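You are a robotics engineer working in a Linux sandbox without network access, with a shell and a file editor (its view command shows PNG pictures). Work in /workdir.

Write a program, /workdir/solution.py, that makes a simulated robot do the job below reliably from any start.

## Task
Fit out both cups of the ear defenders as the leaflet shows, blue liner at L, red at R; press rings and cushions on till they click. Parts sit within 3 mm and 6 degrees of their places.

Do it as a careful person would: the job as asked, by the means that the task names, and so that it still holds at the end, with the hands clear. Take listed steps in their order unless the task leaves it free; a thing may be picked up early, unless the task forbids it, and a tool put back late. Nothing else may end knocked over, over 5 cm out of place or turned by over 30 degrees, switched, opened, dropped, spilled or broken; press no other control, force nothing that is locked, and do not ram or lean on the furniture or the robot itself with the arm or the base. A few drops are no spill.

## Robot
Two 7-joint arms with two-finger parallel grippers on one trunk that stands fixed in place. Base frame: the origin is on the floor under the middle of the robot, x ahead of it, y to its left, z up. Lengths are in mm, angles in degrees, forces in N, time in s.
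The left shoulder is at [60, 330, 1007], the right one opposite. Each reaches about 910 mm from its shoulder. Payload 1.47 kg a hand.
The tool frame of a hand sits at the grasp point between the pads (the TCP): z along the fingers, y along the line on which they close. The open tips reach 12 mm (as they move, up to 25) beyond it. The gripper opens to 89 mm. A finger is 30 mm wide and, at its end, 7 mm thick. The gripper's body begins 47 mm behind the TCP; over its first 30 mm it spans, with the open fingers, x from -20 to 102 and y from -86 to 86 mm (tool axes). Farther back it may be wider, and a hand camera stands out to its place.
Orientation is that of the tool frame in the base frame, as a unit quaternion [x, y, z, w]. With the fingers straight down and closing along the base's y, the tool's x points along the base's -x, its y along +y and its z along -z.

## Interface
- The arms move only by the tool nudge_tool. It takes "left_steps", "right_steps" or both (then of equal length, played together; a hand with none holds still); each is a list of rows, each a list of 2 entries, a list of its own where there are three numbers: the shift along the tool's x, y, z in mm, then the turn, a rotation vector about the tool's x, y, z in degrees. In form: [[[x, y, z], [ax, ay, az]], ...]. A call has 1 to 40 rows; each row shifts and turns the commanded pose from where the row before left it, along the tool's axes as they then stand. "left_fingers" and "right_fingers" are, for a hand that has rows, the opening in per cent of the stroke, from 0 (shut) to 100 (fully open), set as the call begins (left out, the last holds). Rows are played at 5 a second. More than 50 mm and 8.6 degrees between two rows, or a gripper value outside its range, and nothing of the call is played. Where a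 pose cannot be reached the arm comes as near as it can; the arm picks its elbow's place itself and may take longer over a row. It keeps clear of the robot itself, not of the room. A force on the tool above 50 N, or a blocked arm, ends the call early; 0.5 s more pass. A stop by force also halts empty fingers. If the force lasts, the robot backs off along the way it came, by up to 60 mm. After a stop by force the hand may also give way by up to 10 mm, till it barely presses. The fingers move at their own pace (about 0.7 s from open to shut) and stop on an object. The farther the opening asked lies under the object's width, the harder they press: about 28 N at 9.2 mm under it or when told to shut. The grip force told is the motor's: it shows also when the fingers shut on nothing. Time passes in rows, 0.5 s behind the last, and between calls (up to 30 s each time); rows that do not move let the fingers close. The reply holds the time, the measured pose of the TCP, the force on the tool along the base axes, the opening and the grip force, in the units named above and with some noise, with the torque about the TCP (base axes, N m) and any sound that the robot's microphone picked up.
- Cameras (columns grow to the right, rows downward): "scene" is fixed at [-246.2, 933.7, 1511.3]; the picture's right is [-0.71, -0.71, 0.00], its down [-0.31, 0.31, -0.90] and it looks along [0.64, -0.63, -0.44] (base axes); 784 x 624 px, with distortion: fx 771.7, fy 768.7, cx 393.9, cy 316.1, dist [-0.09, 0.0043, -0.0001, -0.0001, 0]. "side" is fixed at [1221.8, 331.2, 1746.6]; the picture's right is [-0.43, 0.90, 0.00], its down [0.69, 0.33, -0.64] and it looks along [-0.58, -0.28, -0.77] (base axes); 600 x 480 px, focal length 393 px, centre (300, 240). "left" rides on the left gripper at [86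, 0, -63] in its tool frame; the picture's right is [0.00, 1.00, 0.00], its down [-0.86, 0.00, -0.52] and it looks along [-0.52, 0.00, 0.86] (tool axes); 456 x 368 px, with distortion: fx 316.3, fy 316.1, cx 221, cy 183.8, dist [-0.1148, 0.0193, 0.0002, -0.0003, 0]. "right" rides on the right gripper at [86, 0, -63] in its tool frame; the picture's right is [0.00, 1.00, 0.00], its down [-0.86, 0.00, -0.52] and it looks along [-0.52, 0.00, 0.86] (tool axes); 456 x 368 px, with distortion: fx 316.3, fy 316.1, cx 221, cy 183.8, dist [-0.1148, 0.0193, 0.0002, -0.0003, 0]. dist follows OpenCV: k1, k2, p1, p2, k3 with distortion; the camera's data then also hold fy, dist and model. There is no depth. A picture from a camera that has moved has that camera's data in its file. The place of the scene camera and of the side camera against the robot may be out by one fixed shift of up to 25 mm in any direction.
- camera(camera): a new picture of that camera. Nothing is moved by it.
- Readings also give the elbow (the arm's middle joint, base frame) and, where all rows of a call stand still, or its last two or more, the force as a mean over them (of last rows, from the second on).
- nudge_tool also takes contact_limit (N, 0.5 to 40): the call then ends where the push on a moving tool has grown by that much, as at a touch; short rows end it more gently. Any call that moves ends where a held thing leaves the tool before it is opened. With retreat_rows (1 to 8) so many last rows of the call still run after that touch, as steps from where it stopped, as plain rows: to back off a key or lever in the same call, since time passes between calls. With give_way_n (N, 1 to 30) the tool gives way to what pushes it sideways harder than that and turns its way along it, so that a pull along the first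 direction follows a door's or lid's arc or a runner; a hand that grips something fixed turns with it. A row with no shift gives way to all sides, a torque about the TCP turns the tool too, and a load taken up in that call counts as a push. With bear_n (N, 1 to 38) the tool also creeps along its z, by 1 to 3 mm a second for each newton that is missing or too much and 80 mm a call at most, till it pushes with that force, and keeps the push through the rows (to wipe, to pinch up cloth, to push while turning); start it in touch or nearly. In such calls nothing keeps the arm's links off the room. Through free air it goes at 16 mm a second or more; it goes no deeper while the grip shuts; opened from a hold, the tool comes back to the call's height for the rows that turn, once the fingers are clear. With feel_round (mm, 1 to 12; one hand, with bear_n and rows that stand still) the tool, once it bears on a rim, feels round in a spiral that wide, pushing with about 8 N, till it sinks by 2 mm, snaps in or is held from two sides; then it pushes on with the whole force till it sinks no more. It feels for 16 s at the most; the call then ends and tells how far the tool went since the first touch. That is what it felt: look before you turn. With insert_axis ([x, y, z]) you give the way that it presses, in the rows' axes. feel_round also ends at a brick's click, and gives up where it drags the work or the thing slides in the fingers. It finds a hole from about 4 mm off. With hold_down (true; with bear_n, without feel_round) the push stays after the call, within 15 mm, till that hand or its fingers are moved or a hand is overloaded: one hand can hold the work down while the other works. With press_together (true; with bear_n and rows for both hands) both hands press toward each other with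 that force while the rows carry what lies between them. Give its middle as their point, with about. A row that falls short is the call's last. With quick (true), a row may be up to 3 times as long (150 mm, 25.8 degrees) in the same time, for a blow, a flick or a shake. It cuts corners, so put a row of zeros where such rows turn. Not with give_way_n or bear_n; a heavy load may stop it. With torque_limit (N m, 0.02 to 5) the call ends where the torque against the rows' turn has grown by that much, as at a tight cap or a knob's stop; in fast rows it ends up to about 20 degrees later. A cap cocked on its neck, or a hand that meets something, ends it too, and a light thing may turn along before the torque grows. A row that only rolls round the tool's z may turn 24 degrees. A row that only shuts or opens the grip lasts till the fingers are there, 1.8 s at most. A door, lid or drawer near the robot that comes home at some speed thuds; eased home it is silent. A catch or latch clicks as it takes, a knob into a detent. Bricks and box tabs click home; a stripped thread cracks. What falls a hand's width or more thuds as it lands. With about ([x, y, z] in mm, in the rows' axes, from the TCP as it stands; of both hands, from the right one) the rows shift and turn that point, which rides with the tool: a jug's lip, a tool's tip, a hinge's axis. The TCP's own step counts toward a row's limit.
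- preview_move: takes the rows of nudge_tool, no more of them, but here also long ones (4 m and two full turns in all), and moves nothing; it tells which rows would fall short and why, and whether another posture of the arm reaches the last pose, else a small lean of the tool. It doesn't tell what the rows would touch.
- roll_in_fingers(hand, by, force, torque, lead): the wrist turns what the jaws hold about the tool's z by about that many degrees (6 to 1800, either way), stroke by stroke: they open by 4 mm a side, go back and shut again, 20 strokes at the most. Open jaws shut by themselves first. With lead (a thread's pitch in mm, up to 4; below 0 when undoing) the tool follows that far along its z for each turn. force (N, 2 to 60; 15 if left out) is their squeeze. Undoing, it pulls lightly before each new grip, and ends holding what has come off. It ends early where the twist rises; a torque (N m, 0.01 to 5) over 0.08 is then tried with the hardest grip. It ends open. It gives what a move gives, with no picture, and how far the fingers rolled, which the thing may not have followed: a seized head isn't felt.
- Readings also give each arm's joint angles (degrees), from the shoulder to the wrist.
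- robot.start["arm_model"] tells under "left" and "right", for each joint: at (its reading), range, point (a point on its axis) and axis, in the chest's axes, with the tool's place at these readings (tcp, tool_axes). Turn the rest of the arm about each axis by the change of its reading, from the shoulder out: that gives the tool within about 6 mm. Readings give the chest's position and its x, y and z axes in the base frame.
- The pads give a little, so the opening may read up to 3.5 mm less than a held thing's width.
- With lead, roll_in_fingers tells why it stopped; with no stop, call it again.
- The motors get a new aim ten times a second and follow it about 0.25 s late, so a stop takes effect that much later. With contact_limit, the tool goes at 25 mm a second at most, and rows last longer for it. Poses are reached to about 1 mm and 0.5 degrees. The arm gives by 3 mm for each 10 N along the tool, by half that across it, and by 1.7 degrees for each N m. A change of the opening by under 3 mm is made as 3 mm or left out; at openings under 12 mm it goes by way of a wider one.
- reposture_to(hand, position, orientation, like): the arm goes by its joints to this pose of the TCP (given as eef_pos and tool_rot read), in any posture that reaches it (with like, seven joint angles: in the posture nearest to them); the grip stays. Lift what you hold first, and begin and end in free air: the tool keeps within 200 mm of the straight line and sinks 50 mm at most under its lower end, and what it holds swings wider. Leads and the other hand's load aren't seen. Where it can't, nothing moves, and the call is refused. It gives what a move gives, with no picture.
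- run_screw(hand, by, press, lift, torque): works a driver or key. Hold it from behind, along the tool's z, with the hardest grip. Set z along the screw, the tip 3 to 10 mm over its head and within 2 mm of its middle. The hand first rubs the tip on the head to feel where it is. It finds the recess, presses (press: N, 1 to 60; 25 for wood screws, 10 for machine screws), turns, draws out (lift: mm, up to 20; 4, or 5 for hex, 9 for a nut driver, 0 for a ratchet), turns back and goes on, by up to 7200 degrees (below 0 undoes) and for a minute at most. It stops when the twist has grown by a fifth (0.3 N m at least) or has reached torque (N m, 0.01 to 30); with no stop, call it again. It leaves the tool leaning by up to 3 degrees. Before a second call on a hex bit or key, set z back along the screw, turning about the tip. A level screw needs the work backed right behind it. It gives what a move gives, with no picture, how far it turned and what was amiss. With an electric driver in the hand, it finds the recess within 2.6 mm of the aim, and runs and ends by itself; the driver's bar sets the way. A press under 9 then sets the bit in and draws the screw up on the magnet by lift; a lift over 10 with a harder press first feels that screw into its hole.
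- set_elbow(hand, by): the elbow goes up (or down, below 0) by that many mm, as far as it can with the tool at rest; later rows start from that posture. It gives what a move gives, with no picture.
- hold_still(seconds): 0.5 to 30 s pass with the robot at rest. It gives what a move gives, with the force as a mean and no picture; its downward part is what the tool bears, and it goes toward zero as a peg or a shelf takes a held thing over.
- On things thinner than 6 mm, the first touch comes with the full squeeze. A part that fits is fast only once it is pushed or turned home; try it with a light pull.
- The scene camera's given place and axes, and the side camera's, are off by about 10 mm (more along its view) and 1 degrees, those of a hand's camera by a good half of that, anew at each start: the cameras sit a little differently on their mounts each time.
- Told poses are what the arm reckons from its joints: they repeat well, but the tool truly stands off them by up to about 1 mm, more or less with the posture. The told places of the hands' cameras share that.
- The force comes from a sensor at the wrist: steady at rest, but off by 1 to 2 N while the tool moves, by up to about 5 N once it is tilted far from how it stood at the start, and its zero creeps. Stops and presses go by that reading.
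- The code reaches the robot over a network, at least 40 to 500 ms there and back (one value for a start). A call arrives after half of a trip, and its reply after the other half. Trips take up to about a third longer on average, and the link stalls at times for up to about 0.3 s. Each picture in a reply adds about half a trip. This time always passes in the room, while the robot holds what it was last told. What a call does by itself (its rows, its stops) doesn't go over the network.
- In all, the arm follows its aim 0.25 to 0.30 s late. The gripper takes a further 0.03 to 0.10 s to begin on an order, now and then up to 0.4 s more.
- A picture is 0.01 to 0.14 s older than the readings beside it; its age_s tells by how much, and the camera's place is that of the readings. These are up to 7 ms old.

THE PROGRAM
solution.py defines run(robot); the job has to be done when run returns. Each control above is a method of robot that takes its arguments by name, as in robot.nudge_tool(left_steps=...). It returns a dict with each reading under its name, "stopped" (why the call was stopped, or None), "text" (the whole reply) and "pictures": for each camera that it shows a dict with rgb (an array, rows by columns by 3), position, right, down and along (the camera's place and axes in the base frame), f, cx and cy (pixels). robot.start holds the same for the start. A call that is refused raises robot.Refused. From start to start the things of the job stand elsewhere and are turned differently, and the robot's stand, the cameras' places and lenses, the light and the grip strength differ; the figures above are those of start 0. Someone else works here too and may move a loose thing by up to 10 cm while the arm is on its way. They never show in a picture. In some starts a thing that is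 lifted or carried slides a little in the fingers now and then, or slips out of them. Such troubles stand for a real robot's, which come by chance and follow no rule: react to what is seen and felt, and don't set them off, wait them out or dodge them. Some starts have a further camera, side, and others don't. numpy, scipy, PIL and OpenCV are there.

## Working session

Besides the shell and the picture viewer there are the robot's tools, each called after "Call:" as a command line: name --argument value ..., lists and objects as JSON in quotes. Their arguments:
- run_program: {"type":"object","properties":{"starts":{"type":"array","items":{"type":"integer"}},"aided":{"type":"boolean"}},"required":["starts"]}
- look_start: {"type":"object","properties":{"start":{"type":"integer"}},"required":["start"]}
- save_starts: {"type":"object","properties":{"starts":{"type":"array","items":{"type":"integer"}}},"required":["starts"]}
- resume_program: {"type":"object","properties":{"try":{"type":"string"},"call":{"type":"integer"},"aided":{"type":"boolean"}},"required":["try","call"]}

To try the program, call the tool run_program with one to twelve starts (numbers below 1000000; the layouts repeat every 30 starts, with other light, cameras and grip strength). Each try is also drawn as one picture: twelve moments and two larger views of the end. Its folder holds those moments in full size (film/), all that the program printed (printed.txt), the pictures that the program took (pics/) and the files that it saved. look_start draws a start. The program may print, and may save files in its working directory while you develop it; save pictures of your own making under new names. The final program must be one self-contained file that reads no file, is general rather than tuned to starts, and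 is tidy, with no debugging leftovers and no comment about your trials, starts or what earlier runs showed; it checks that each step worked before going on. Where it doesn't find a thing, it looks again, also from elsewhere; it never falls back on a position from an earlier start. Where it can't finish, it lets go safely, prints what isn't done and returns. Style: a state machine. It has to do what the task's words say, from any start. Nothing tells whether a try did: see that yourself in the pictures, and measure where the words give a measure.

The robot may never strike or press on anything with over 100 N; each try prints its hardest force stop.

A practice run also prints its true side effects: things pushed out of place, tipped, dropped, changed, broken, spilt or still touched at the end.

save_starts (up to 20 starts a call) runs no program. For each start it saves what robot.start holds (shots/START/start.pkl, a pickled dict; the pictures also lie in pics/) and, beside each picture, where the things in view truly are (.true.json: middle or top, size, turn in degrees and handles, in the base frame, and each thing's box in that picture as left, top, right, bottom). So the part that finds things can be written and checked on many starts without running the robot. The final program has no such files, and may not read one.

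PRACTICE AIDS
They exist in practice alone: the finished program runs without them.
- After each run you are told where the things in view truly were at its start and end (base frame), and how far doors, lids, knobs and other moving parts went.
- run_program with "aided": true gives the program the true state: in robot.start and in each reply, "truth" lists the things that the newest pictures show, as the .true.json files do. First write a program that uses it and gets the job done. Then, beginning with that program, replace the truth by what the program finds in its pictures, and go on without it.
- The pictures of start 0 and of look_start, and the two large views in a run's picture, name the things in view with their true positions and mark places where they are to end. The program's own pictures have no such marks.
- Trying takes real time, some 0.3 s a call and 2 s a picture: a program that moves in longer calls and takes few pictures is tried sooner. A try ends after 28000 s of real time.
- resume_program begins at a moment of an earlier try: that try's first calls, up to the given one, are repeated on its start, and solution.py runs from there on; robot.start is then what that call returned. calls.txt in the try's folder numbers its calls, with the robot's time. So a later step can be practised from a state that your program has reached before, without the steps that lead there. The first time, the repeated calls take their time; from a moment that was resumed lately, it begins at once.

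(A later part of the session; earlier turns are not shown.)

```bash
cd /workdir && cat src/g_job.py
```

```text
# ---------------------------------------------------------------- the job

class Stuck(Exception):
    """The job can't go on."""


class Job:
    """The state machine. A state does one thing, checks it, and gives the next state."""

    MOST_VISITS = 12             # to one state within one step
    BENCH_X = 660.0              # the middle of what the arms can work on
    FAR, NEAR = 370.0, 195.0     # the camera's distances for an overview and for a close look

    def __init__(self, robot):
        self.robot = robot
        self.hands = [Hand(robot, "left"), Hand(robot, "right")]
        self.hand = self.hands[0]    # the one at work; the other one rests
        self.trays = []
        self.loose = []              # (kind, pose) of the parts that lie about
        self.defenders = None
        self.sides = {}              # the side of the defenders that each letter is on
        self.done = 0                # how many of the steps
        self.begin_step()

    def begin_step(self):
        self.part = None             # where this step's part was last seen lying
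        self.grip = None             # the grip that it was last taken in
        self.in_hand = None          # its pose in the tool's frame while it is held
        self.on_cup = False
        self.presses, self.pressed_home = 0, False
        self.tried = []              # (place, style) of the grips so far
        self.visits = Counter()

    def run(self):
        state = self.prepare
        try:
            while state:
                self.visits[state.__name__] += 1
                if self.visits[state.__name__] > self.MOST_VISITS:
                    raise Stuck(f"'{state.__name__}' fails again and again")
                state = state()
        except (Stuck, self.robot.Refused) as trouble:
            self.give_up(trouble)

    # ------------------------------------------------------------ what is known

    @property
    def kind(self):
        return STEPS[self.done][0]

    def cup(self, letter=None):
        """A cup's frame on the table; of this step's cup, if no letter is given."""
        return self.defenders @ Pose((CUP_X, self.sides[letter or STEPS[self.done][1]] * CUP_Y, 0))

    def last_in(self, letter=None):
        """The kind of part that last went home in a cup, or None."""
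        kinds = [kind for kind, where in STEPS[:self.done] if where == (letter or STEPS[self.done][1])]
        return kinds[-1] if kinds else None

    def mouth(self, letter=None):
        """How high a cup stands now."""
        last = self.last_in(letter)
        return max(CUP_RIM, last.seat + last.height if last else 0)

    def looks(self):
        """What the defenders should show now."""
        steps = STEPS[:self.done + self.on_cup]
        last = {self.sides.get(letter): kind for kind, letter in steps}
        return defenders_shape({side: cup_top(last.get(side)) for side in (1, -1)})

    @property
    def edge(self):
        """The table reaches at least as near to the robot as the trays on it."""
        return min(tray(TRAY.edges[:, :3])[:, 0].min() for tray in self.trays)

    def relief(self):
        """All that stands on the bench, except this step's part."""
        letters = sorted(self.sides, key=self.sides.get, reverse=True)
        return Relief([self.defenders(top) for top in defenders_tops([self.mouth(letter) for letter in letters])]
                      + [tray(top) for tray in self.trays for top in tray_tops()]
                      + [pose(kind.outline) for kind, pose in self.loose
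                         if kind is not self.kind or apart(pose.p, self.part.p) > 15])

    def is_fitted(self, point):
        """Whether the point is in a cup that has a part in it."""
        return any(apart(point, self.cup(letter).p) < 25 for _, letter in STEPS[:self.done])

    def other_parts(self):
        """The middles of the parts that are known to lie flat or to be fitted."""
        return ([pose((0, 0, kind.height / 2)) for kind, pose in self.loose]
                + [self.cup(letter)((0, 0, kind.seat + kind.height / 2)) for kind, letter in STEPS[:self.done]])

    def at_hand(self):
        """Where parts of this step's kind lie flat."""
        return [pose for kind, pose in self.loose if kind is self.kind and not self.is_fitted(pose.p)]

    def forget_part(self):
        self.loose = [(kind, pose) for kind, pose in self.loose
                      if kind is not self.kind or apart(pose.p, self.part.p) > 15]

    def free_place(self, relief, heading, lean):
        """The roomiest place near by, on or between the trays, that the hand reaches in that attitude."""
        ys = [tray.p[1] for tray in self.trays]
        grid = np.array(list(itertools.product(self.edge + np.arange(55, 190, 3.0),
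                                               np.arange(min(ys) - 60, max(ys) + 60, 3.0), [TABLE])))
        merit = np.minimum(relief.room(grid), 56) - 0.02 * np.linalg.norm(grid - self.hand.tips, axis=1)
        best = grid[np.argmax(merit - 100 * ~self.hand.can_work(grid, heading, lean))]
        return np.array([*best[:2], relief.height(best)])

    # ------------------------------------------------------------ looking

    def use(self, hand):
        if hand is not self.hand:
            self.hand.rest()
            self.hand = hand
        if hand.wound_up:
            hand.rest()

    def use_nearer_hand(self, point):
        self.use(min(self.hands, key=lambda hand: apart(hand.shoulder, point)))

    def take_stock(self, view):
        """Bring the list of loose parts up to date with a picture."""
        seen = [(kind, pose) for kind, pose in view.parts()
                if self.edge - 20 < pose.p[0] < self.edge + 280 and not self.is_fitted(pose.p)]
        self.loose = seen + [(kind, pose) for kind, pose in self.loose
                             if view.share_in_sight(pose(kind.outline)) < 0.9
                             and all(apart(pose.p, other.p) > 35 for _, other in seen)]

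    def overview(self, point):
        """Look down from high up, and note the tray and the parts that show."""
        view = self.hand.look_at(point, self.FAR)
        tray = view.tray()
        if tray and view.share_in_sight(tray(TRAY.edges[:, :3])) > 0.7:
            self.trays = [tray] + [other for other in self.trays if apart(other.p, tray.p) > 200]
        if self.trays:
            self.take_stock(view)
        return view

    def follow_defenders(self, view):
        """Find the defenders where they should be; tells whether they are."""
        pose = view.find_near(self.looks(), [self.defenders], 12, LEVEL)
        if pose:
            self.defenders = pose
        return bool(pose)

    def see_held(self, view):
        """Measure how the part sits in the fingers; gives its pose, or None if it doesn't show there."""
        kind, guess = self.kind, view.tool @ self.in_hand
        guesses = [guess.changed(np.array([0, 0, sag, 0, dip, 0])) for sag, dip in ((0, 0), (-4, 0), (0, 9), (0, -9))]
        shape = kind.shape if kind is RING else kind.shape.narrowed(view.opening / kind.width)
        slid = view.fit(shape, guess, SLID, (10, 5, 2.5))[0]
        pose = view.confirm(shape, guess, [slid, view.find_near(shape, guesses, 10, IN_FINGERS)])
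        if pose is None or not self.hand.holds:
            return None
        self.in_hand = view.tool.inverse() @ pose
        return pose

    def see_askew(self, point):
        """Look from two sides for this step's part near the point, however it leans; gives its pose or None."""
        views = [self.hand.look_at(on_table(point[0], point[1] + aside) + UP * 25, self.NEAR) for aside in (35, -35)]
        likeness, pose = find_askew(views, self.kind.shape, point, self.other_parts())
        return pose if likeness > np.clip(self.kind.shape.least, 0.55, 0.66) else None

    def lift_over(self, relief, poses):
        """Raise the held part till it clears all on its way through these poses; gives its foot's height."""
        now, body = self.hand.pose @ self.in_hand, np.vstack([self.kind.foot * scale for scale in (0.5, 1.08)])
        height = 9 + max(relief.height(np.linspace(a(body), b(body), 30)).max() for a, b in zip([now, *poses], poses))
        self.hand.rise_to(self.hand.tips[2] + height - now(self.kind.foot)[:, 2].min(), pace=12)
        return height

    # ------------------------------------------------------------ states: getting ready

    def prepare(self):
        for hand in self.hands:
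            hand.turn_out()
        return self.survey

    def survey(self):
        """Each hand finds the tray on its side, and from the parts in it how its camera sits."""
        for hand in self.hands:
            if hand.mount is hand.told_mount:
                self.use(hand)
                if not self.calibrate():
                    return self.survey
        return self.find_defenders

    def calibrate(self):
        hand = self.hand
        x, y = ((0, 270), (30, 180), (-40, 350), (50, 350))[(self.visits["survey"] - 1) % 4]
        views = [hand.look_at(on_table(self.BENCH_X + x, y * hand.outward), self.FAR)]
        heights = (-8, 2, 12)
        tray = views[0].tray(heights)
        parts = [(kind, pose) for kind, pose in views[0].parts(heights) if tray and apart(pose.p, tray.p) < 115]
        if len(parts) < 2:
            return False
        for aside, heading in ((55, 0), (0, 38), (0, -38), (-55, 0)):
            views.append(hand.look_at(on_table(tray.p[0] - 10, tray.p[1] + aside), 230, heading))
        sightings = []
        for view, (number, (kind, pose)) in itertools.product(views, enumerate(parts)):
            guesses = [Pose.level(*pose.p[:2], TABLE + height, pose.yaw) for height in (-8, -2, 4, 10, 16)]
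            seen = view.find_near(kind.shape, guesses, 20, (3, 3, 4, 0, 0, 5))
            if seen:
                lying = Pose((*seen.p[:2], TABLE + TRAY_FLOOR), seen.R)
                sightings.append((view, number, lying, view.trace(kind.shape, seen, 2)))
        if len({view for view, *_ in sightings}) < len(views):
            return False
        mount, agreement = solve_mount(hand.told_mount, sightings)
        if agreement < 0.7:
            return False
        hand.mount = mount
        self.overview(on_table(tray.p[0] - 25, tray.p[1]))
        return True

    def find_defenders(self):
        """Look for the defenders, first where they were last, and read their tags."""
        spots = [on_table(self.BENCH_X + x, y) for x, y in ((20, 0), (-30, 70), (70, -70), (70, 70), (-30, -70))]
        for spot in ([self.defenders.p - [25, 0, 0]] if self.defenders else []) + spots:
            view = self.overview(spot)
            plane, reach = view.ground(0)
            for _, pose in view.find(self.looks(), [plane], reach, 180, 2.0, LEVEL, 8):
                sides = view.tags(pose)
                if sorted(sides.values()) == [-1, 1] or sides.items() & self.sides.items():
                    self.defenders, self.sides = pose, self.sides or sides
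                    return self.arrange
        raise Stuck("the ear defenders are nowhere to be seen")

    def arrange(self):
        """Slide the defenders by their band till they face the robot and both arms reach both cups."""
        others = [tray(TRAY.edges[:, :3]) for tray in self.trays]
        others += [pose(kind.outline) for kind, pose in self.loose if apart(pose.p, self.defenders.p) > 115]
        planner = SlidePlanner(self.hands, self.defenders, Relief(others).room, self.edge)
        plan = planner.plan() if planner.is_needed() else None
        if plan is None:
            return self.check if self.on_cup else self.choose_part
        hand, grip, lean, way = plan
        self.use(hand)
        planned = self.defenders
        view = hand.look_at(planned((-15, 0, 0)), 260, np.clip(wrap((planned @ grip).yaw), -30, 30))
        if not self.follow_defenders(view):
            return self.find_defenders
        grip = self.defenders @ grip
        if hand.come_down(tips_at(grip.p, grip.yaw, lean, 10), opening=34):
            hand.grip(0)
            if 5 < hand.opening < 16:
                hold = self.defenders.inverse() @ hand.pose
                hand.move(*(pose @ hold for pose in way), pace=20, contact_limit=12)
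                slid = hand.pose @ hold.inverse()
                self.defenders = Pose.level(*slid.p[:2], TABLE, slid.yaw)
            hand.grip(30)
        hand.rise_to(CLEAR, pace=15)
        return self.find_defenders

    # ------------------------------------------------------------ states: fetching a part

    def choose_part(self):
        if self.done == len(STEPS):
            return self.finish
        if not self.at_hand():
            return self.search_part
        self.part = min(self.at_hand(), key=lambda pose: apart(pose.p, self.cup().p))
        self.use_nearer_hand(self.part.p)
        return self.approach

    def search_part(self):
        """Look over the bench for a part that isn't where it should be, first near where it was last."""
        last = self.part.p if self.part else self.hand.tips
        spots = [tray.p - [25, 0, 0] for tray in self.trays]
        spots += [on_table(self.edge + 110, y) for y in (0, 140, -140, 400, -400)]
        wanted, examined = sum(kind is self.kind for kind, _ in STEPS[self.done:]), []
        for spot in [on_table(*last[:2])] + sorted(spots, key=lambda spot: apart(spot, last)):
            self.use_nearer_hand(spot)
            view = self.overview(spot)
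            if len(self.at_hand()) >= wanted:
                return self.choose_part
            leads = [point for point in view.leads(self.kind.shape) if self.edge - 20 < point[0] < self.edge + 280
                     and all(apart(point, other) > 20 for other in self.other_parts())]
            for point in [last] + leads[:3]:
                if all(apart(point, other) > 30 for other in examined):
                    examined.append(point)
                    self.part = self.see_askew(point)
                    if self.part:
                        return self.size_up
        if self.at_hand():
            return self.choose_part
        raise Stuck(f"the {self.kind.name} is nowhere to be seen")

    def approach(self):
        """Look at the part from close by, and measure how it lies."""
        kind, expected = self.kind, self.part
        view = self.hand.look_at(expected.p, self.NEAR)
        self.take_stock(view)
        flat = [pose for pose in self.at_hand() if apart(pose.p, expected.p) < 50]
        if flat:
            self.part = flat[0]
            if apart(self.part.p, expected.p) > 15:
                return self.approach
            under = self.relief().height(self.part(kind.foot * 0.93))
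            if np.ptp(under) < 1 and under[0] < TABLE + TRAY_FLOOR + 1:
                self.part = view.fit(kind.shape, Pose.level(*self.part.p[:2], under[0], self.part.yaw), LEVEL)[0]
                return self.pick
            self.forget_part()
        askew = self.see_askew(self.part.p)
        self.part = askew or self.part
        return self.size_up if askew or flat else self.search_part

    def size_up(self):
        """A part that lies on its cup may only need pressing; any other has to be taken."""
        self.on_cup = apart(self.part.p, self.cup().p) < 20 and self.part.tilt < 25
        return self.check if self.on_cup else self.pick

    def pick(self):
        """Take the part: by its two long sides if the fingers have room there, else in some other way."""
        kind, part = self.kind, self.part.facing(0)
        planner, cup = GripPlanner(kind, part, self.relief()), self.cup().shifted(UP * CUP_RIM)
        failures = Counter(style for place, style in self.tried if apart(place, part.p) < 10)
        grip = min((grip for hand in self.hands for grip in planner.grips(hand, cup)), default=None,
                   key=lambda grip: grip.cost + 8 * failures[grip.style] + 4 * (grip.hand is not self.hand))
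        if grip is None:
            raise Stuck(f"the fingers find no room round the {kind.name}")
        self.tried.append((part.p, grip.style))
        self.use(grip.hand)
        hand, self.grip, self.on_cup = self.hand, grip, False
        if not hand.come_down((part @ grip.tool).shifted(grip.way_in * (kind.height + 6)), grip.opening):
            return self.approach
        if part.tilt < 0.1:
            part = hand.look().find_near(kind.shape, [part], 5, LEVEL)
        if part is None:
            return self.approach
        hand.go((part @ grip.tool).shifted(grip.way_in * (kind.height + 3)), within=1.2)
        if hand.move(part @ grip.tool, pace=3, contact_limit=3):
            return self.approach
        hand.grip(grip.shut)
        if not hand.holds:
            hand.grip(grip.opening)
            return self.approach
        self.part, self.in_hand = part, hand.pose.inverse() @ part
        self.forget_part()
        if grip.style != GripPlanner.PLAIN or part.tilt > 5:
            return self.put_down
        self.in_hand.p[1] = 0
        return self.carry

    def put_down(self):
        """Lay the held part in a free place, as level as the grip allows, to take it afresh there."""
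        def attitude(heading, roll, lean):
            return Pose(R=turn("z", heading) @ turn("x", roll) @ hand_axes(0, lean))

        def awkwardness(angles):
            held = attitude(*angles) @ self.in_hand
            return held.tilt + 0.3 * max(abs(angles[0]), abs(wrap(held.yaw, 180))) + 0.1 * angles[2]

        hand, relief = self.hand, self.relief()
        heading, roll, lean = min(itertools.product(range(-45, 46, 5), (0, -15, 15, -30, 30), LEANS), key=awkwardness)
        place, tool = self.free_place(relief, heading, lean), attitude(heading, roll, lean)
        held = tool @ self.in_hand
        goal = tool.shifted(place - [*held.p[:2], held(self.kind.foot)[:, 2].min()])
        rise = self.lift_over(relief, [goal @ self.in_hand]) - place[2]
        if hand.holds:
            hand.go(goal.shifted(UP * max(rise, hand.pose.p[2] - goal.p[2])), pace=20)
        if not hand.holds:
            return self.part_lost
        hand.sink(hand.pose.p[2] - goal.p[2] - 0.5, force=3)
        hand.grip(STROKE if self.grip.style[0] == "faces" else self.grip.opening)
        self.part, self.in_hand = Pose.level(*place, held.yaw), None
        self.loose.append((self.kind, self.part))
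        return self.find_defenders

    # ------------------------------------------------------------ states: fitting it

    def carry(self):
        """Bring the part in low, behind the cups, to where it is in one picture with its own."""
        hand, kind, cup = self.hand, self.kind, self.cup()
        aside = np.clip(self.defenders.inverse()(hand.tips)[1], -CUP_Y - 75, CUP_Y + 75)
        way = [self.defenders @ Pose((CUP_X - 98, aside, 0)), cup @ Pose((-98, 0, 0)), cup @ Pose((-75, 0, 0))]
        rise = self.lift_over(self.relief(), way) - TABLE
        arrived = hand.holds and hand.go(*(pose.shifted(UP * rise) @ self.in_hand.inverse() for pose in way), pace=25)
        view = hand.look()
        held = self.see_held(view)
        if held is None:
            return self.part_lost
        if not arrived:
            if not hand.reply["stopped"]:
                hand.rest()
            return self.carry
        if held.tilt > 15 or hand.lean_for(cup.shifted(UP * CUP_RIM), leans=[180 - hand.pose.tilt]) is None:
            return self.put_down
        view.hide(held(kind.outline * [1.06, 1.06, 1]))
        seen = view.find_near(cup_top(self.last_in()), [cup], 12, (3, 3, 0, 0, 0, 0.3))
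        if seen is None:
            return self.put_down
        self.defenders = seen @ cup.inverse() @ self.defenders
        return self.set_in

    def set_in(self):
        """Line the part up over the cup, lower it into the mouth and let it go."""
        hand, kind, cup = self.hand, self.kind, self.cup()
        over = cup.shifted(UP * (self.mouth() + 4))
        for _ in range(3):
            goal = over @ self.in_hand.inverse()
            arrived = hand.go(Pose((*goal.p[:2], max(goal.p[2], hand.pose.p[2])), goal.R), goal, pace=15, within=1.2)
            view = hand.look()
            held = self.see_held(view)
            if held is None:
                return self.part_lost
            view.hide(held(kind.outline * [1.06, 1.06, 1]))
            if held.tilt > 15 or view.agreement(self.looks(), self.defenders) < 0.5:
                return self.carry
            if apart(held.p, over.p) < 1.2 and abs(wrap(held.yaw - over.yaw)) < 2 and held.tilt < 4:
                break
        else:
            if not arrived:
                return self.carry
        hand.sink(min(held.p[2] - kind.seat - 1, hand.tips[2] - CUP_RIM - 0.8) - TABLE, force=3, pace=2)
        hand.grip(kind.width + 10)
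        hand.rise_to(hand.tips[2] + 20, pace=7)
        self.in_hand, self.on_cup, self.presses, self.pressed_home = None, True, 0, False
        return self.check

    def part_lost(self):
        """The part doesn't show where it should: lay it down if the fingers still feel it, else look for it."""
        if self.in_hand and self.hand.holds:
            return self.put_down
        self.in_hand, self.part = None, Pose(on_table(*self.hand.tips[:2]))
        return self.search_part

    def check(self):
        """See how the part sits on its cup."""
        hand, kind = self.hand, self.kind
        view = hand.look_at(self.cup()((-12, 0, kind.seat)), self.NEAR, self.cup().yaw)
        if not self.follow_defenders(view):
            return self.find_defenders
        cup = self.cup()
        seat = cup.shifted(UP * (kind.seat + 2 * (kind.clicks and not self.pressed_home)))
        part = view.confirm(kind.shape, seat, [view.find_near(kind.shape, [seat], 6, NEARLY_LEVEL)])
        part = part or self.see_askew(cup.p)
        if part is None:
            self.on_cup = False
            return self.part_lost
        self.part = part = part.facing(cup.yaw)
        off = seat.inverse() @ part
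        aside, turned = apart(off.p, (0, 0)), abs(off.yaw)
        if self.pressed_home and aside < 3 and turned < 6 and off.tilt < 6:
            print(f"The {kind.name} is home at {STEPS[self.done][1]}.")
            self.done += 1
            self.begin_step()
            return self.choose_part
        if self.presses < 3 and off.tilt < 25 and (aside < 6 and turned < 10 or part.p[2] < TABLE + self.mouth() - 6):
            return self.press
        return self.pick

    def press(self):
        """Press the part home: foam lightly, till it is felt at its depth; a ring or cushion till it clicks."""
        hand, kind, cup, part = self.hand, self.kind, self.cup(), self.part
        uphill = -(cup.R.T @ part.R[:, 2])[:2] * 200
        if kind.clicks:
            spot, opening = (np.clip(uphill[0], -12, 12) * (self.presses > 0), 0), 46
        else:
            spot, opening = np.clip(uphill, (-24, -14), (8, 14)), 0
        point = cup((*spot, max(self.mouth(), part(kind.outline)[:, 2].max() - TABLE) + 5))
        lean = hand.lean_for(Pose(point, cup.R), leans=(12, *LEANS)) or LEANS[-1]
        snaps = hand.snaps
        if hand.come_down(tips_at(point, cup.yaw, lean, opening), opening):
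            hand.sink(hand.tips[2] - TABLE - kind.seat, force=3, pace=2)
            proud = hand.tips[2] - TABLE - kind.seat - kind.height
            if kind.clicks:
                hand.bear(min(38, 31 + 4 * self.presses))
            elif proud > 1.5:
                hand.bear(5 + 2 * self.presses)
            else:
                self.pressed_home = proud > -5
        hand.rise_to(CLEAR)
        self.presses += 1
        self.pressed_home |= kind.clicks and hand.snaps > snaps
        return self.check

    # ------------------------------------------------------------ states: ending

    def finish(self):
        for hand in self.hands:
            hand.rest()
        print("Both cups are fitted out.")

    def give_up(self, trouble):
        """Lay down what is held, take the hands away, and tell what is left."""
        print(f"Stopped: {trouble}.")
        print("Not done:", ", ".join(f"{kind.name} at {letter}" for kind, letter in STEPS[self.done:]))
        with suppress(Stuck, self.robot.Refused):
            if self.in_hand and self.hand.holds:
                self.put_down()
        with suppress(self.robot.Refused):
            self.hand.rest()


def run(robot):
    Job(robot).run()
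```

```bash
cd /workdir && cat src/d_vision.py; cat dbg.py; cat s2.sh lg.sh
```

```text
# ---------------------------------------------------------------- seeing

WOOD = np.array([0.33, -0.75, 4.25])     # the table's usual tint, for pictures that show none of it
COLOUR_SPREAD = (0.35, 0.4, 0.9)
FACE_SPREAD = (0.25, 0.3, 0.5)

# How far a guess may be off: along, and about, the thing's x, y and z.
LEVEL = (3, 3, 0, 0, 0, 3)
NEARLY_LEVEL = (3, 3, 2, 1, 1, 5)
SLID = (3, 0, 0, 0, 0, 0)
IN_FINGERS = (3, 0.5, 2, 0, 3, 0)
FREE = (3, 3, 3, 4, 4, 4)

STROKE = 88.8


def finger_length(opening):
    """How far the tips reach beyond the TCP: the fingers swing on links."""
    return np.sqrt(55.0 ** 2 - (np.clip(opening, 0, STROKE) / 2 - 8.9) ** 2) - 30.2


def camera_pose(picture):
    axes = np.column_stack([picture["right"], picture["down"], picture["along"]])
    return Pose(picture["position"], Rotation.from_matrix(axes).as_matrix())


class View:
    """A picture of a hand's camera, with the pose and opening that the hand had."""

    def __init__(self, picture, tool, opening, mount):
        self.picture, self.tool, self.opening = picture, tool, opening
        self.rgb = np.asarray(picture["rgb"], np.float32)
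        root = np.sqrt(cv2.GaussianBlur(self.rgb, (0, 0), 0.7) + 6)
        r, g, b = np.moveaxis(root, 2, 0)
        # Colour counts for more than brightness, so that shadows give weak edges.
        self.tones = np.dstack([(r + g + b) / 3, 1.5 * (r - g), (r + g) / 2 - b]).astype(np.float32)
        slope = np.linalg.norm(np.gradient(self.tones, axis=1), axis=2)
        self.grain = max(0.02, float(np.median(slope)))
        logs = np.log(self.rgb + 4)
        r, g, b = np.moveaxis(logs, 2, 0)
        self.tints = np.dstack([r - g, b - g, logs.mean(axis=2)])
        wood = (r - b > 0.55) & (r - g > -0.05) & (r - g < 0.7)
        self.tints -= np.median(self.tints[wood], axis=0) if wood.sum() > 500 else WOOD
        self.set_mount(mount)

    def set_mount(self, mount):
        self.camera = self.tool @ mount
        self.clear = np.full(self.rgb.shape[:2], 255, np.uint8)
        tip, inner = finger_length(self.opening), self.opening / 2
        for side in (-1, 1):
            corners = [(x, side * y, z) for x in (-17, 17)
                       for y, z in ((inner - 1.5, tip + 2), (inner + 10, tip + 2),
                                    (inner - 1.5, tip - 55), (inner + 26, tip - 55))]
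            self.hide(self.tool(corners))
        self.clear[:3] = self.clear[-3:] = self.clear[:, :3] = self.clear[:, -3:] = 0

    def hide(self, points):
        """Leave out of account what lies behind these points."""
        cv2.fillConvexPoly(self.clear, cv2.convexHull(self.pixels(points).astype(np.int32)), 0)

    def pixels(self, points, camera=None):
        camera, lens = camera or self.camera, self.picture
        local = (points - camera.p) @ camera.R
        depth = np.maximum(local[..., 2], 1.0)
        x, y = local[..., 0] / depth, local[..., 1] / depth
        k1, k2, p1, p2, k3 = lens.get("dist", np.zeros(5))
        r2 = np.minimum(x * x + y * y, 2.0)
        gain = 1 + r2 * (k1 + r2 * (k2 + r2 * k3))
        x, y = (x * gain + 2 * p1 * x * y + p2 * (r2 + 2 * x * x),
                y * gain + 2 * p2 * x * y + p1 * (r2 + 2 * y * y))
        return np.stack([lens["f"] * x + lens["cx"], lens.get("fy", lens["f"]) * y + lens["cy"]], -1)

    @staticmethod
    def read(image, pixels, how=cv2.INTER_LINEAR):
        grid = np.clip(pixels, -1000, 5000).astype(np.float32)
        if grid.ndim == 2:
            return View.read(image, grid[None], how)[0]
        return cv2.remap(image, grid[..., 0], grid[..., 1], how, borderMode=cv2.BORDER_REPLICATE)

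    def shows(self, pixels):
        return self.read(self.clear, pixels, cv2.INTER_NEAREST) > 0

    def share_in_sight(self, points):
        return float(self.shows(self.pixels(points)).mean())

    def colour_share(self, points, colour):
        """How evenly the points are coloured, from 0 to 1; 0 unless it is in about that colour."""
        pixels = self.pixels(points)
        tints = self.read(self.tints, pixels)[self.shows(pixels)]
        if len(tints) < 5:
            return 0.0
        middle = np.median(tints, axis=0)
        if np.linalg.norm((middle - colour) / COLOUR_SPREAD) > 1:
            return 0.0
        return float(np.mean(np.linalg.norm((tints - middle) / FACE_SPREAD, axis=1) < 1))

    def ground(self, height):
        """The level frame, at that height over the table, in the middle of the picture, and the
        reach of the picture from there."""
        along = self.camera.R[:, 2]
        distance = (TABLE + height - self.camera.p[2]) / along[2]
        return Pose.level(*(self.camera.p + distance * along), self.tool.yaw), (0.6 * distance, 0.7 * distance)

    def plan(self, plane, half_size, step):
        """Pixels of a grid on the plane's x and y, and the grid's two scales."""
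        xs, ys = (np.arange(-round(h / step), round(h / step) + 1) * step for h in half_size)
        grid = np.stack(np.meshgrid(xs, ys, [0.0], indexing="ij"), -1)[:, :, 0]
        return self.pixels(plane(grid)), xs, ys

    def search(self, thing, around, reach, swing, step):
        """Poses within `reach` and `swing` of `around` whose outline runs along edges.

        Gives (score, pose), the best first.
        """
        radius = np.linalg.norm(thing.edges[:, :2], axis=1).max()
        yaws = np.linspace(-swing, swing, 2 * math.ceil(math.radians(swing) * radius / (3 * step)) + 1)
        turns = [turn("z", yaw) for yaw in yaws]
        points = np.array([thing.edges[:, :3] @ R.T for R in turns])
        eye = around.inverse()(self.camera.p)
        cells = np.rint((eye + (points - eye) * (eye[2] - thing.level) / (eye[2] - points[..., 2:]))[..., :2] / step)
        half = int(np.abs(cells).max()) + 1
        pixels, xs, ys = self.plan(around @ Pose(UP * thing.level), np.add(reach, half * step), step)
        per_cell = float(np.median(np.linalg.norm(np.diff(pixels, axis=0), axis=2)))
        tones = self.tones if per_cell < 1.5 else cv2.GaussianBlur(self.tones, (0, 0), per_cell / 3)
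        plan, seen = self.read(tones, pixels), self.shows(pixels).astype(np.float32)
        gx, gy = np.gradient(plan, axis=(0, 1))
        strength = (gx * gx + gy * gy).sum(2) + (4 * self.grain * max(1.0, per_cell) ** 0.5) ** 2
        fields = [seen * (gx * gx - gy * gy).sum(2) / strength, seen * 2 * (gx * gy).sum(2) / strength]
        fields = [cv2.GaussianBlur(f, (0, 0), 0.6) for f in fields]
        scores = []
        for R, places in zip(turns, cells.astype(int) + half):
            nx, ny = R[:2, :2] @ thing.edges[:, 3:5].T
            sums = []
            for image, weight in zip(fields + [seen], (nx * nx - ny * ny, 2 * nx * ny, 1.0)):
                kernel = np.zeros((2 * half + 1, 2 * half + 1), np.float32)
                np.add.at(kernel, tuple(places.T), weight)
                sums.append(cv2.matchTemplate(image, kernel, cv2.TM_CCORR))
            scores.append((sums[0] + sums[1]) / np.maximum(sums[2], 0.6 * len(nx)))
        best, which = np.max(scores, axis=0), np.argmax(scores, axis=0)
        peaks = np.argwhere((best == ndimage.maximum_filter(best, int(6 / step) | 1)) & (best > 0.15))
        return best_first([(float(best[i, j]), around @ Pose.level(xs[i + half], ys[j + half], 0, yaws[which[i, j]]))
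                           for i, j in peaks])

    def trace(self, thing, pose, reach):
        """The picture's edges within `reach` pixels of the outline.

        Gives the outline's points that found one, the edges' pixels and normals, and how many
        points were in sight.
        """
        points = thing.contours(pose.inverse()(self.camera.p))
        count = points.shape[1]
        forward = np.column_stack([-thing.edges[:, 4], thing.edges[:, 3], np.zeros(count)])
        pixels = self.pixels(pose(points)).reshape(-1, 2)
        along = self.pixels(pose(points + forward)).reshape(-1, 2) - pixels
        along /= np.linalg.norm(along, axis=1)[:, None] + 1e-9
        across = np.column_stack([along[:, 1], -along[:, 0]])
        offsets = np.arange(-reach - 1.5, reach + 1.6, 0.25)
        lines = pixels[:, None] + across[:, None] * offsets[:, None]
        profile = sum(self.read(self.tones, lines + k * along[:, None], cv2.INTER_CUBIC)
                      for k in (-2, -1, 0, 1, 2)) / 5
        slope = 4 * np.linalg.norm(ndimage.gaussian_filter1d(profile, 2, axis=1, order=1), axis=2)
        is_peak = (slope == ndimage.maximum_filter(slope, (1, 5))) & (np.abs(offsets) <= reach)
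        is_peak &= slope > 2 * self.grain
        merit = is_peak * np.sqrt(slope) * np.exp(-0.5 * (offsets / reach) ** 2)
        edges = pixels + across * offsets[merit.argmax(axis=1)][:, None]
        merit = merit.max(axis=1).reshape(2, count)
        seen = self.shows(lines).all(axis=1).reshape(2, count).all(axis=0)
        hits = (merit.argmax(axis=0) * count + np.arange(count))[seen & merit.any(axis=0)]
        return points.reshape(-1, 3)[hits], edges[hits], across[hits], int(seen.sum())

    def misses(self, traced, pose, camera=None):
        points, edges, across, _ = traced
        return ((self.pixels(pose(points), camera) - edges) * across).sum(axis=1)

    def fit(self, thing, guess, slack, reaches=(4, 2.5, 2), also=()):
        """The pose that lays the outline on the edges, and the share of it that they bear out.

        slack tells how far off the guess may be in each of its six freedoms (0: not at all);
        also holds further views that the pose has to fit.
        """
        slack, change, traces = np.array(slack, float), np.zeros(6), {}

        def misses(x):
            return np.concatenate([view.misses(traced, guess.changed(x * slack)) for view, traced in traces.items()])

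        for reach in reaches:
            traces = {view: view.trace(thing, guess.changed(change * slack), reach) for view in (self, *also)}
            if any(len(traced[0]) < 15 for traced in traces.values()):
                return guess, 0.0
            change = least_squares(lambda x: np.r_[soften(misses(x), reach / 4), x], change,
                                   max_nfev=12, method="lm").x
        in_sight = sum(max(traced[3], 0.5 * len(thing.edges)) for traced in traces.values())
        return guess.changed(change * slack), float(np.sum(np.abs(misses(change)) < 1.0) / in_sight)

    def likeness(self, thing, pose, share):
        return share * (1.0 if thing.colour is None else self.colour_share(pose(thing.face), thing.colour))

    def guesses(self, thing, planes, reach, swing, step):
        """Rough poses of such things near one of the planes, as (likeness, pose), the best first."""
        return best_first([(self.likeness(thing, pose, score), pose) for plane in planes
                           for score, pose in self.search(thing, plane, reach, swing, step)[:40]])

    def find(self, thing, planes, reach, swing, step, slack, tries=6, least=None):
        """Such things near one of the planes, as (merit, pose), the best first.

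        The merit runs from 0, for the poorest likeness that passes, to 1.
        """
        least = least or thing.least
        guesses = self.guesses(thing, planes, reach, swing, step)[:tries]
        fits = [self.fit(thing, pose, slack) for score, pose in guesses if score > 0.18]
        found = [((self.likeness(thing, pose, share) - least) / (1 - least), pose) for pose, share in fits]
        return distinct([item for item in found if item[0] > 0])

    def find_near(self, thing, guesses, reach, slack):
        """The pose of a thing that is expected within `reach` and a few degrees of a guess, or None."""
        found = self.find(thing, guesses, (reach, reach), 9, 0.8, slack, 4, least=0.5)
        return found[0][1] if found else None

    def parts(self, heights=(2,)):
        """All parts that lie flat in the picture, as (kind, pose)."""
        planes, reach = [self.ground(height)[0] for height in heights], self.ground(0)[1]
        found = [(merit, pose, kind) for kind in KINDS for merit, pose in self.find(
            kind.shape, planes, reach, 90, max(1.0, reach[0] / 150), NEARLY_LEVEL, 6 * len(planes))]
        return [(kind, pose) for _, pose, kind in distinct(found)]

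    def leads(self, thing):
        """Places where the picture shows something like the thing, at any height; the likeliest first."""
        planes, reach = [self.ground(height)[0] for height in (2, 15, 30, 45)], self.ground(0)[1]
        return [pose.p for score, pose in distinct(self.guesses(thing, planes, reach, 90, 2.5)) if score > 0.12]

    def tray(self, heights=(0,)):
        """The pose of the tray that shows best, or None."""
        planes, reach = [self.ground(height)[0] for height in heights], self.ground(0)[1]
        found = self.find(TRAY, planes, reach, 45, 2.0, LEVEL)
        return found[0][1] if found else None

    def tags(self, defenders):
        """The side, 1 or -1, of each lettered tag that shows on the defenders."""
        return {letter: side for letter, colour in TAG_COLOURS.items() for side in (1, -1)
                if self.colour_share(defenders(TAG + [TAG_X, side * CUP_Y, 0]), colour) > 0}

    def agreement(self, thing, pose):
        """How much of the thing's outline, as far as it is in sight, lies close to edges."""
        traced = self.trace(thing, pose, 3.5)
        return (np.sum(np.abs(self.misses(traced, pose)) < 3) + 1) / (traced[3] + 1)

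    def judge(self, thing):
        """A function that scores many poses at once, given as origins and axes, by edges and colour."""
        gy, gx = np.gradient(self.tones, axis=(0, 1))
        strength = (gx * gx + gy * gy).sum(2) + (3 * self.grain) ** 2
        field = np.dstack([(gx * gx - gy * gy).sum(2), 2 * (gx * gy).sum(2)]) / strength[..., None]
        field = cv2.GaussianBlur(field, (0, 0), 0.8) + cv2.GaussianBlur(field, (0, 0), 3)
        alike = 1.6 - 1.4 * np.linalg.norm((self.tints - thing.colour) / COLOUR_SPREAD, axis=2)
        alike = cv2.GaussianBlur((alike.clip(0, 1) * (self.clear > 0)).astype(np.float32), (0, 0), 1)
        sparse = Shape([thing.edges[::2]], 0, leans=True)
        forward = np.cross(UP, sparse.edges[:, 3:6] * [1, 1, 0])

        def scores(origins, axes):
            def project(points):
                return self.pixels(points @ axes.transpose(0, 2, 1) + origins[:, None])

            points = sparse.contours(np.einsum("ni,nij->nj", self.camera.p - origins, axes))[0]
            pixels = project(points)
            along = project(points + forward) - pixels
            dx, dy = np.moveaxis(along, -1, 0) / (np.linalg.norm(along, axis=-1) + 0.01)
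            square, slanted = np.moveaxis(self.read(field, pixels), -1, 0)
            edges = square * (dy * dy - dx * dx) - slanted * 2 * dx * dy
            inside, outside = (self.read(alike, pixels + np.stack([-dy, dx], -1) * step) for step in (-2.5, 2.5))
            face = self.read(alike, project(thing.face[::3])).mean(axis=1)
            return (edges * inside + inside - outside).mean(axis=1) * face * axes[:, 2, 2].clip(0) ** 0.15

        return scores

    def confirm(self, thing, expected, others):
        """The first of the poses that the picture bears out nearly as well as any, or None."""
        poses = [pose for pose in (expected, *others) if pose]
        shares = [self.likeness(thing, pose, self.agreement(thing, pose)) for pose in poses]
        return next((pose for pose, share in zip(poses, shares) if share > max(0.5, max(shares) - 0.15)), None)


def best_first(found):
    return sorted(found, key=lambda item: -item[0])


def distinct(found):
    """Of finds that begin with a merit and a pose, the best at each place."""
    kept = []
    for item in best_first(found):
        if all(apart(item[1].p, other[1].p) > 35 for other in kept):
            kept.append(item)
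    return kept


def find_askew(views, thing, point, others):
    """Such a thing near the point, however it leans, from two pictures: its likeness and its pose.

    others holds the middles of things that it is not.
    """
    thing = thing.leaning()
    judges = [view.judge(thing) for view in views]

    def frames(x):
        """Origins and axes from columns that hold the middle's place, the tilts about x and y, and the yaw."""
        axes = spin(x[3:].T * [1, 1, 0]) @ spin(x[3:].T * UP)
        return x[:3].T - axes[..., 2] * thing.level / 2, axes

    def cost(x):
        is_new = np.all(np.linalg.norm((x[:3].T[:, None] - np.reshape(others, (-1, 3))) * [1, 1, 2], axis=2) > 14, axis=1)
        return -sum(judge(*frames(x)) for judge in judges) * is_new

    def fitted(guess):
        pose, share = views[0].fit(thing, guess, FREE, (6, 4, 2.5, 2), views[1:])
        return max(view.likeness(thing, pose, share) for view in views), pose

    bounds = [(point[0] - 50, point[0] + 50), (point[1] - 50, point[1] + 50), (TABLE + 4, TABLE + 68),
              (-70, 70), (-70, 70), (-100, 100)]
    found = []
    for seed in range(3):
        x = differential_evolution(cost, bounds, strategy="rand1bin", maxiter=200, popsize=30, tol=0.003, seed=seed,
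                                   mutation=(0.3, 0.8), recombination=0.9, polish=False, vectorized=True,
                                   updating="deferred").x
        found.append(fitted(Pose(*(batch[0] for batch in frames(x[:, None])))))
    for _ in range(3):
        best = best_first(found)[0][1]
        found += [fitted(best.changed(jolt)) for jolt in np.vstack([np.eye(6), -np.eye(6)]) * (3, 3, 4, 8, 8, 8)]
    return best_first(found)[0]


def soften(misses, scale):
    """Residuals whose squares grow only as a logarithm, so that stray edges pull little."""
    return np.sign(misses) * np.sqrt(2 * np.log1p((misses / scale) ** 2))


def solve_mount(mount, sightings):
    """Where the camera truly sits on the hand, from things seen in several pictures.

    sightings holds (view, number of the thing, its pose there, its traced outline).
    Gives the mount and the share of the outlines that agree with it.
    """
    views = list(dict.fromkeys(view for view, *_ in sightings))
    first = {number: pose for _, number, pose, _ in reversed(sightings)}
    numbers = list(first)

    def misses(x):
        fixed = mount.changed(x[:6] * (6, 6, 6, 0.8, 0.8, 0.8))
        wobble = x[6:6 + 3 * len(views)].reshape(-1, 3) * 0.25
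        moves = x[6 + 3 * len(views):].reshape(-1, 3) * 10
        cameras = {view: (view.tool @ fixed).shifted(w) for view, w in zip(views, wobble)}
        poses = {n: first[n] @ Pose.level(dx, dy, 0, yaw) for n, (dx, dy, yaw) in zip(numbers, moves)}
        return fixed, [view.misses(traced, poses[n], cameras[view]) for view, n, _, traced in sightings]

    x = np.zeros(6 + 3 * len(views) + 3 * len(numbers))
    for scale in (8.0, 2.0, 0.6):
        x = least_squares(lambda x: np.r_[0.3 * soften(np.concatenate(misses(x)[1]), scale), x * min(1, 1 / scale)],
                          x, max_nfev=10).x
    fixed, left = misses(x)
    return fixed, float(np.mean([np.median(np.abs(m)) < 0.7 for m in left]))



# ---- development logging (not part of the final program)
import pickle as _pk, time as _tm, traceback as _tb
_DROP=0; _RNG={}; _PLAN={}; _TR=[None]; _EXTRA=False; _LOG=[]; _VIEWS=[]; _J=[]
np.set_printoptions(precision=1,suppress=True,linewidth=200)
def _ps(p): return 'None' if p is None else f"{p.p} y{p.yaw:.1f} t{p.tilt:.1f}"
_play=Hand.play; _look=Hand.look
def _p(self,rows,opening=None,**o):
    if _DROP and _JOB and _J[-1] in('carry','set_in') and opening is None and not o and len(rows)>4:
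        j=_JOB[0]; rng=_RNG.setdefault(j.done,np.random.default_rng(int(abs(j.trays[0].p[1])*10)+j.done))
        if j.done not in _PLAN: _PLAN[j.done]=('carry' if rng.random()<_DROP else 'set_in',rng.random())
        st,fr=_PLAN[j.done]; lat=np.linalg.norm((np.sum([r[0] for r in rows],axis=0)@self.pose.R.T)[:2])
        if st==_J[-1] and lat>30:
            _PLAN[j.done]=('',0); k=(len(rows)-2)*fr; part=[[list(np.multiply(x,k%1)) for x in rows[int(k)]]]
            _play(self,rows[:int(k)]+part); _play(self,[STILL]*3,self.opening+25)
            _LOG.append(f'## DROP at {j.defenders.inverse()(self.tips)}'); self.reply['stopped']='dropped'; return 'dropped'
    r=_play(self,rows,opening,**o); q=self.reply
    extra={k:v for k,v in q.items() if not k.startswith(('left','right','chest','stop')) and k not in('clock','text','pictures','truth')}
    _LOG.append(f"  {q['clock']:.0f} {self.side[0]} n{len(rows)} {'' if opening is None else 'o%.0f'%opening} {' '.join(f'{k[0]}{k[1]}{x:g}' for k,x in o.items() if np.isscalar(x))} {self.tips} y{self.pose.yaw:.0f} l{180-self.pose.tilt:.0f} op{self.read('opening')} g{self.read('grasp_force')} F{np.round(self.read('contact_force')).astype(int)} j{np.round(self.read('joint angles')).astype(int)[2:]} {'STOP '+str(r)[8:75] if r else ''} {extra or ''}")
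    return r
def _l(self):
    v=_look(self); v.index=len(_VIEWS)
    _VIEWS.append(dict(told=(self.told_mount.p,self.told_mount.R),picture=v.picture,tool=(v.tool.p,v.tool.R),opening=v.opening,mount=(self.mount.p,self.mount.R),side=self.side,t=self.reply['clock'],line=len(_LOG),state=_J[-1] if _J else None,job=_snap()))
    tr=_TR[0]; _VIEWS[-1]['truth']=tr
    _LOG.append(f"  picture {v.index}")
    return v
_JOB=[]
def _snap():
    j=_JOB[0]; f=lambda p: None if p is None else (p.p,p.R)
    return dict(done=j.done,on_cup=j.on_cup,defenders=f(j.defenders),part=f(j.part),in_hand=f(j.in_hand),sides=j.sides,trays=[f(t) for t in j.trays],loose=[(KINDS.index(k),f(p)) for k,p in j.loose])
Hand.play=_p; Hand.look=_l
def _wrap(cls,name,after):
    f=getattr(cls,name)
    def g(self,*a,**k):
        r=f(self,*a,**k); t=after(self,r,*a)
        if t: _LOG.append('## '+t)
        return r
    g.__name__=name; setattr(cls,name,g)
def _state(name):
    f=getattr(Job,name)
    def g(self):
        _JOB[:]=[self]
        if _EXTRA and name=='carry' and _J[-1]=='pick': _J.append('gripped'); self.hand.look()
        _J.append(name); _LOG.append(f'== {self.done} {name}'); return f(self)
    g.__name__=name; setattr(Job,name,g)
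for _n in 'prepare survey find_defenders arrange choose_part search_part approach size_up pick put_down carry set_in part_lost check press finish'.split():
    if hasattr(Job,_n): _state(_n)
_find=View.find
def _f(self,thing,*a,**k):
    r=_find(self,thing,*a,**k); self.merit=r[0][0] if r else -1; return r
View.find=_f
_wrap(View,'find_near',lambda s,r,th,g,*a:None if _J[-1]=='survey' or g[0].p[2]>752 and _J[-1] in('carry','set_in','check') else f"near m{s.merit:.2f} "+('None' if r is None else f"{_ps(r)} d {(g[0].inverse()@r).p} {spin_of((g[0].inverse()@r).R)}"))
_wrap(View,'confirm',lambda s,r,th,e,o:'conf '+('None' if r is None else 'same' if r is e else f'{(e.inverse()@r).p} {spin_of((e.inverse()@r).R)}')+' '+' '.join('-' if p is None else '%.2f'%s.likeness(th,p,s.agreement(th,p)) for p in (e,*o)))
_fa=find_askew
def find_askew(*a):
    l,p=_fa(*a); _LOG.append(f'## askew {l:.2f} {p((0,0,a[1].level/2))} y{wrap(p.yaw,180):.0f} t{p.tilt:.0f}'+_truth(a[2])); return l,p
def _truth(p):
    T=_TR[0] or []; T=T.get('things',[]) if isinstance(T,dict) else T
    t=[x for x in T if 'defenders' not in x['name'] and 'centre' in x and apart(x['centre'],p)<45]
    return ' TRUE '+' '.join(f"{x['name'][-4:]}{x['centre']} y{wrap(x['yaw']+90,180):.0f} t{x['tilt']}" for x in t) if t else ''
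_grips=GripPlanner.grips
_min=min
def min(*a,**k):
    r=_min(*a,**k)
    if isinstance(r,Grip): _LOG.append(f'## grip {r.hand.side} {r.style} cost {r.cost:.1f} open {r.opening:.0f} shut {r.shut:.0f} of {_ps(_JOB[0].part)}')
    return r
_wrap(Job,'take_stock',lambda s,r,*a:'stock '+' '.join(f"{k.name[:3]}{p.p[:2].round().astype(int)}" for k,p in s.loose)+' trays '+' '.join(f"{t.p[:2].round().astype(int)}" for t in s.trays))
_wrap(Job,'find_defenders',lambda s,r:f'defenders {_ps(s.defenders)} {s.sides}')
_wrap(Job,'free_place',lambda s,r,*a:f'free place {r}')
_wrap(Job,'calibrate',lambda s,r:f'mount {r} {(s.hand.told_mount.inverse()@s.hand.mount).p} {10*spin_of((s.hand.told_mount.inverse()@s.hand.mount).R)}')
_wrap(SlidePlanner,'plan',lambda s,r:'plan '+('None' if r is None else f'{r[0].side} lean {r[2]} to {_ps(r[3][-1])}'))
_wrap(Hand,'cross',lambda s,r,*a:None if r else 'CROSS FAILED')
_wrap(Hand,'go',lambda s,r,*a:None if r else f'GO FAILED {(s.pose.inverse()@a[-1]).p} {spin_of((s.pose.inverse()@a[-1]).R)}')
_print=print
def print(*a):
    t=' '.join(str(x) for x in a); _LOG.append('>> '+t)
    if 'is home' not in t and 'Not done' not in t: _print(t)
_run=run
def run(robot):
    t=_tm.process_time(); rp=robot.reposture_to
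    def _rp(**k):
        r=rp(**k); _LOG.append(f"  REPOSTURE {k['hand']} {r['clock']:.0f} j{np.round(r[k['hand']+'_joint angles']).astype(int)} {r['stopped']}"); return r
    def _cam(**k):
        r=robot.camera(**k); _TR[0]=r.get('truth'); return r
    class RB:
        def __getattr__(s,n): return _rp if n=='reposture_to' else _cam if n=='camera' else getattr(robot,n)
    try: _run(RB())
    except Exception: _LOG.append(_tb.format_exc()); raise
    finally:
        _LOG.append(f'cpu {_tm.process_time()-t:.0f}')
        open('log.txt','w').write('\n'.join(_LOG)+'\n'); _pk.dump(_VIEWS,open('views.pkl','wb'))
#!/bin/bash
# terse summary: s2.sh run_start from to
grep -E '^(==|## (conf N|near.*None|ask|GO|CROSS|free|grip|DROP|push)|>>)|STOP [0-9a-z ]*\((left|right) hand\): the (held|arm)|thud|REPOST|Error|File|picture' runs/$1/log.txt | sed -E "s/in row ([0-9]+) \((left|right) hand\)/\1/; s/\[ +/[/g; s/ +\]/]/g; s/ +/ /g; s/ d \[.*//; s/^ picture /== p/; s/^.*STOP/STOP/; s/([0-9]{2,})\.[0-9]?/\1/g; s/ cost / c/; s/ open / o/; s/ shut / s/; s/## //; s/find_defenders/fd/; s/== [0-9] (size_up|arrange|choose_part|part_lost)//; s/ is home.*/ HOME/; s/^GO FAILED.*//; s/^conf None.*//; s/^grip [a-z]* .'sides', 0, -8, 0. c0.*//" | cut -c1-170 | awk '/^$/{next} /^==/{sub(/^== /,""); printf "%s%s", (p?" ":""), $0; p=1; next} {if(p)printf " | "; p=0; print}' | sed -n "${2:-1},${3:-\$}p"
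#!/bin/bash
# compact log: lg.sh run from to width
sed -n "${2:-1},${3:-\$}p" runs/$1*/log.txt | sed -E "s/in row ([0-9]+) \((left|right) hand\)/\1/; s/: the force on the tool changed.{0,22}/ touch/; s/\[ +/[/g; s/ +\]/]/g; s/ +/ /g" | cut -c1-${4:-150}
```

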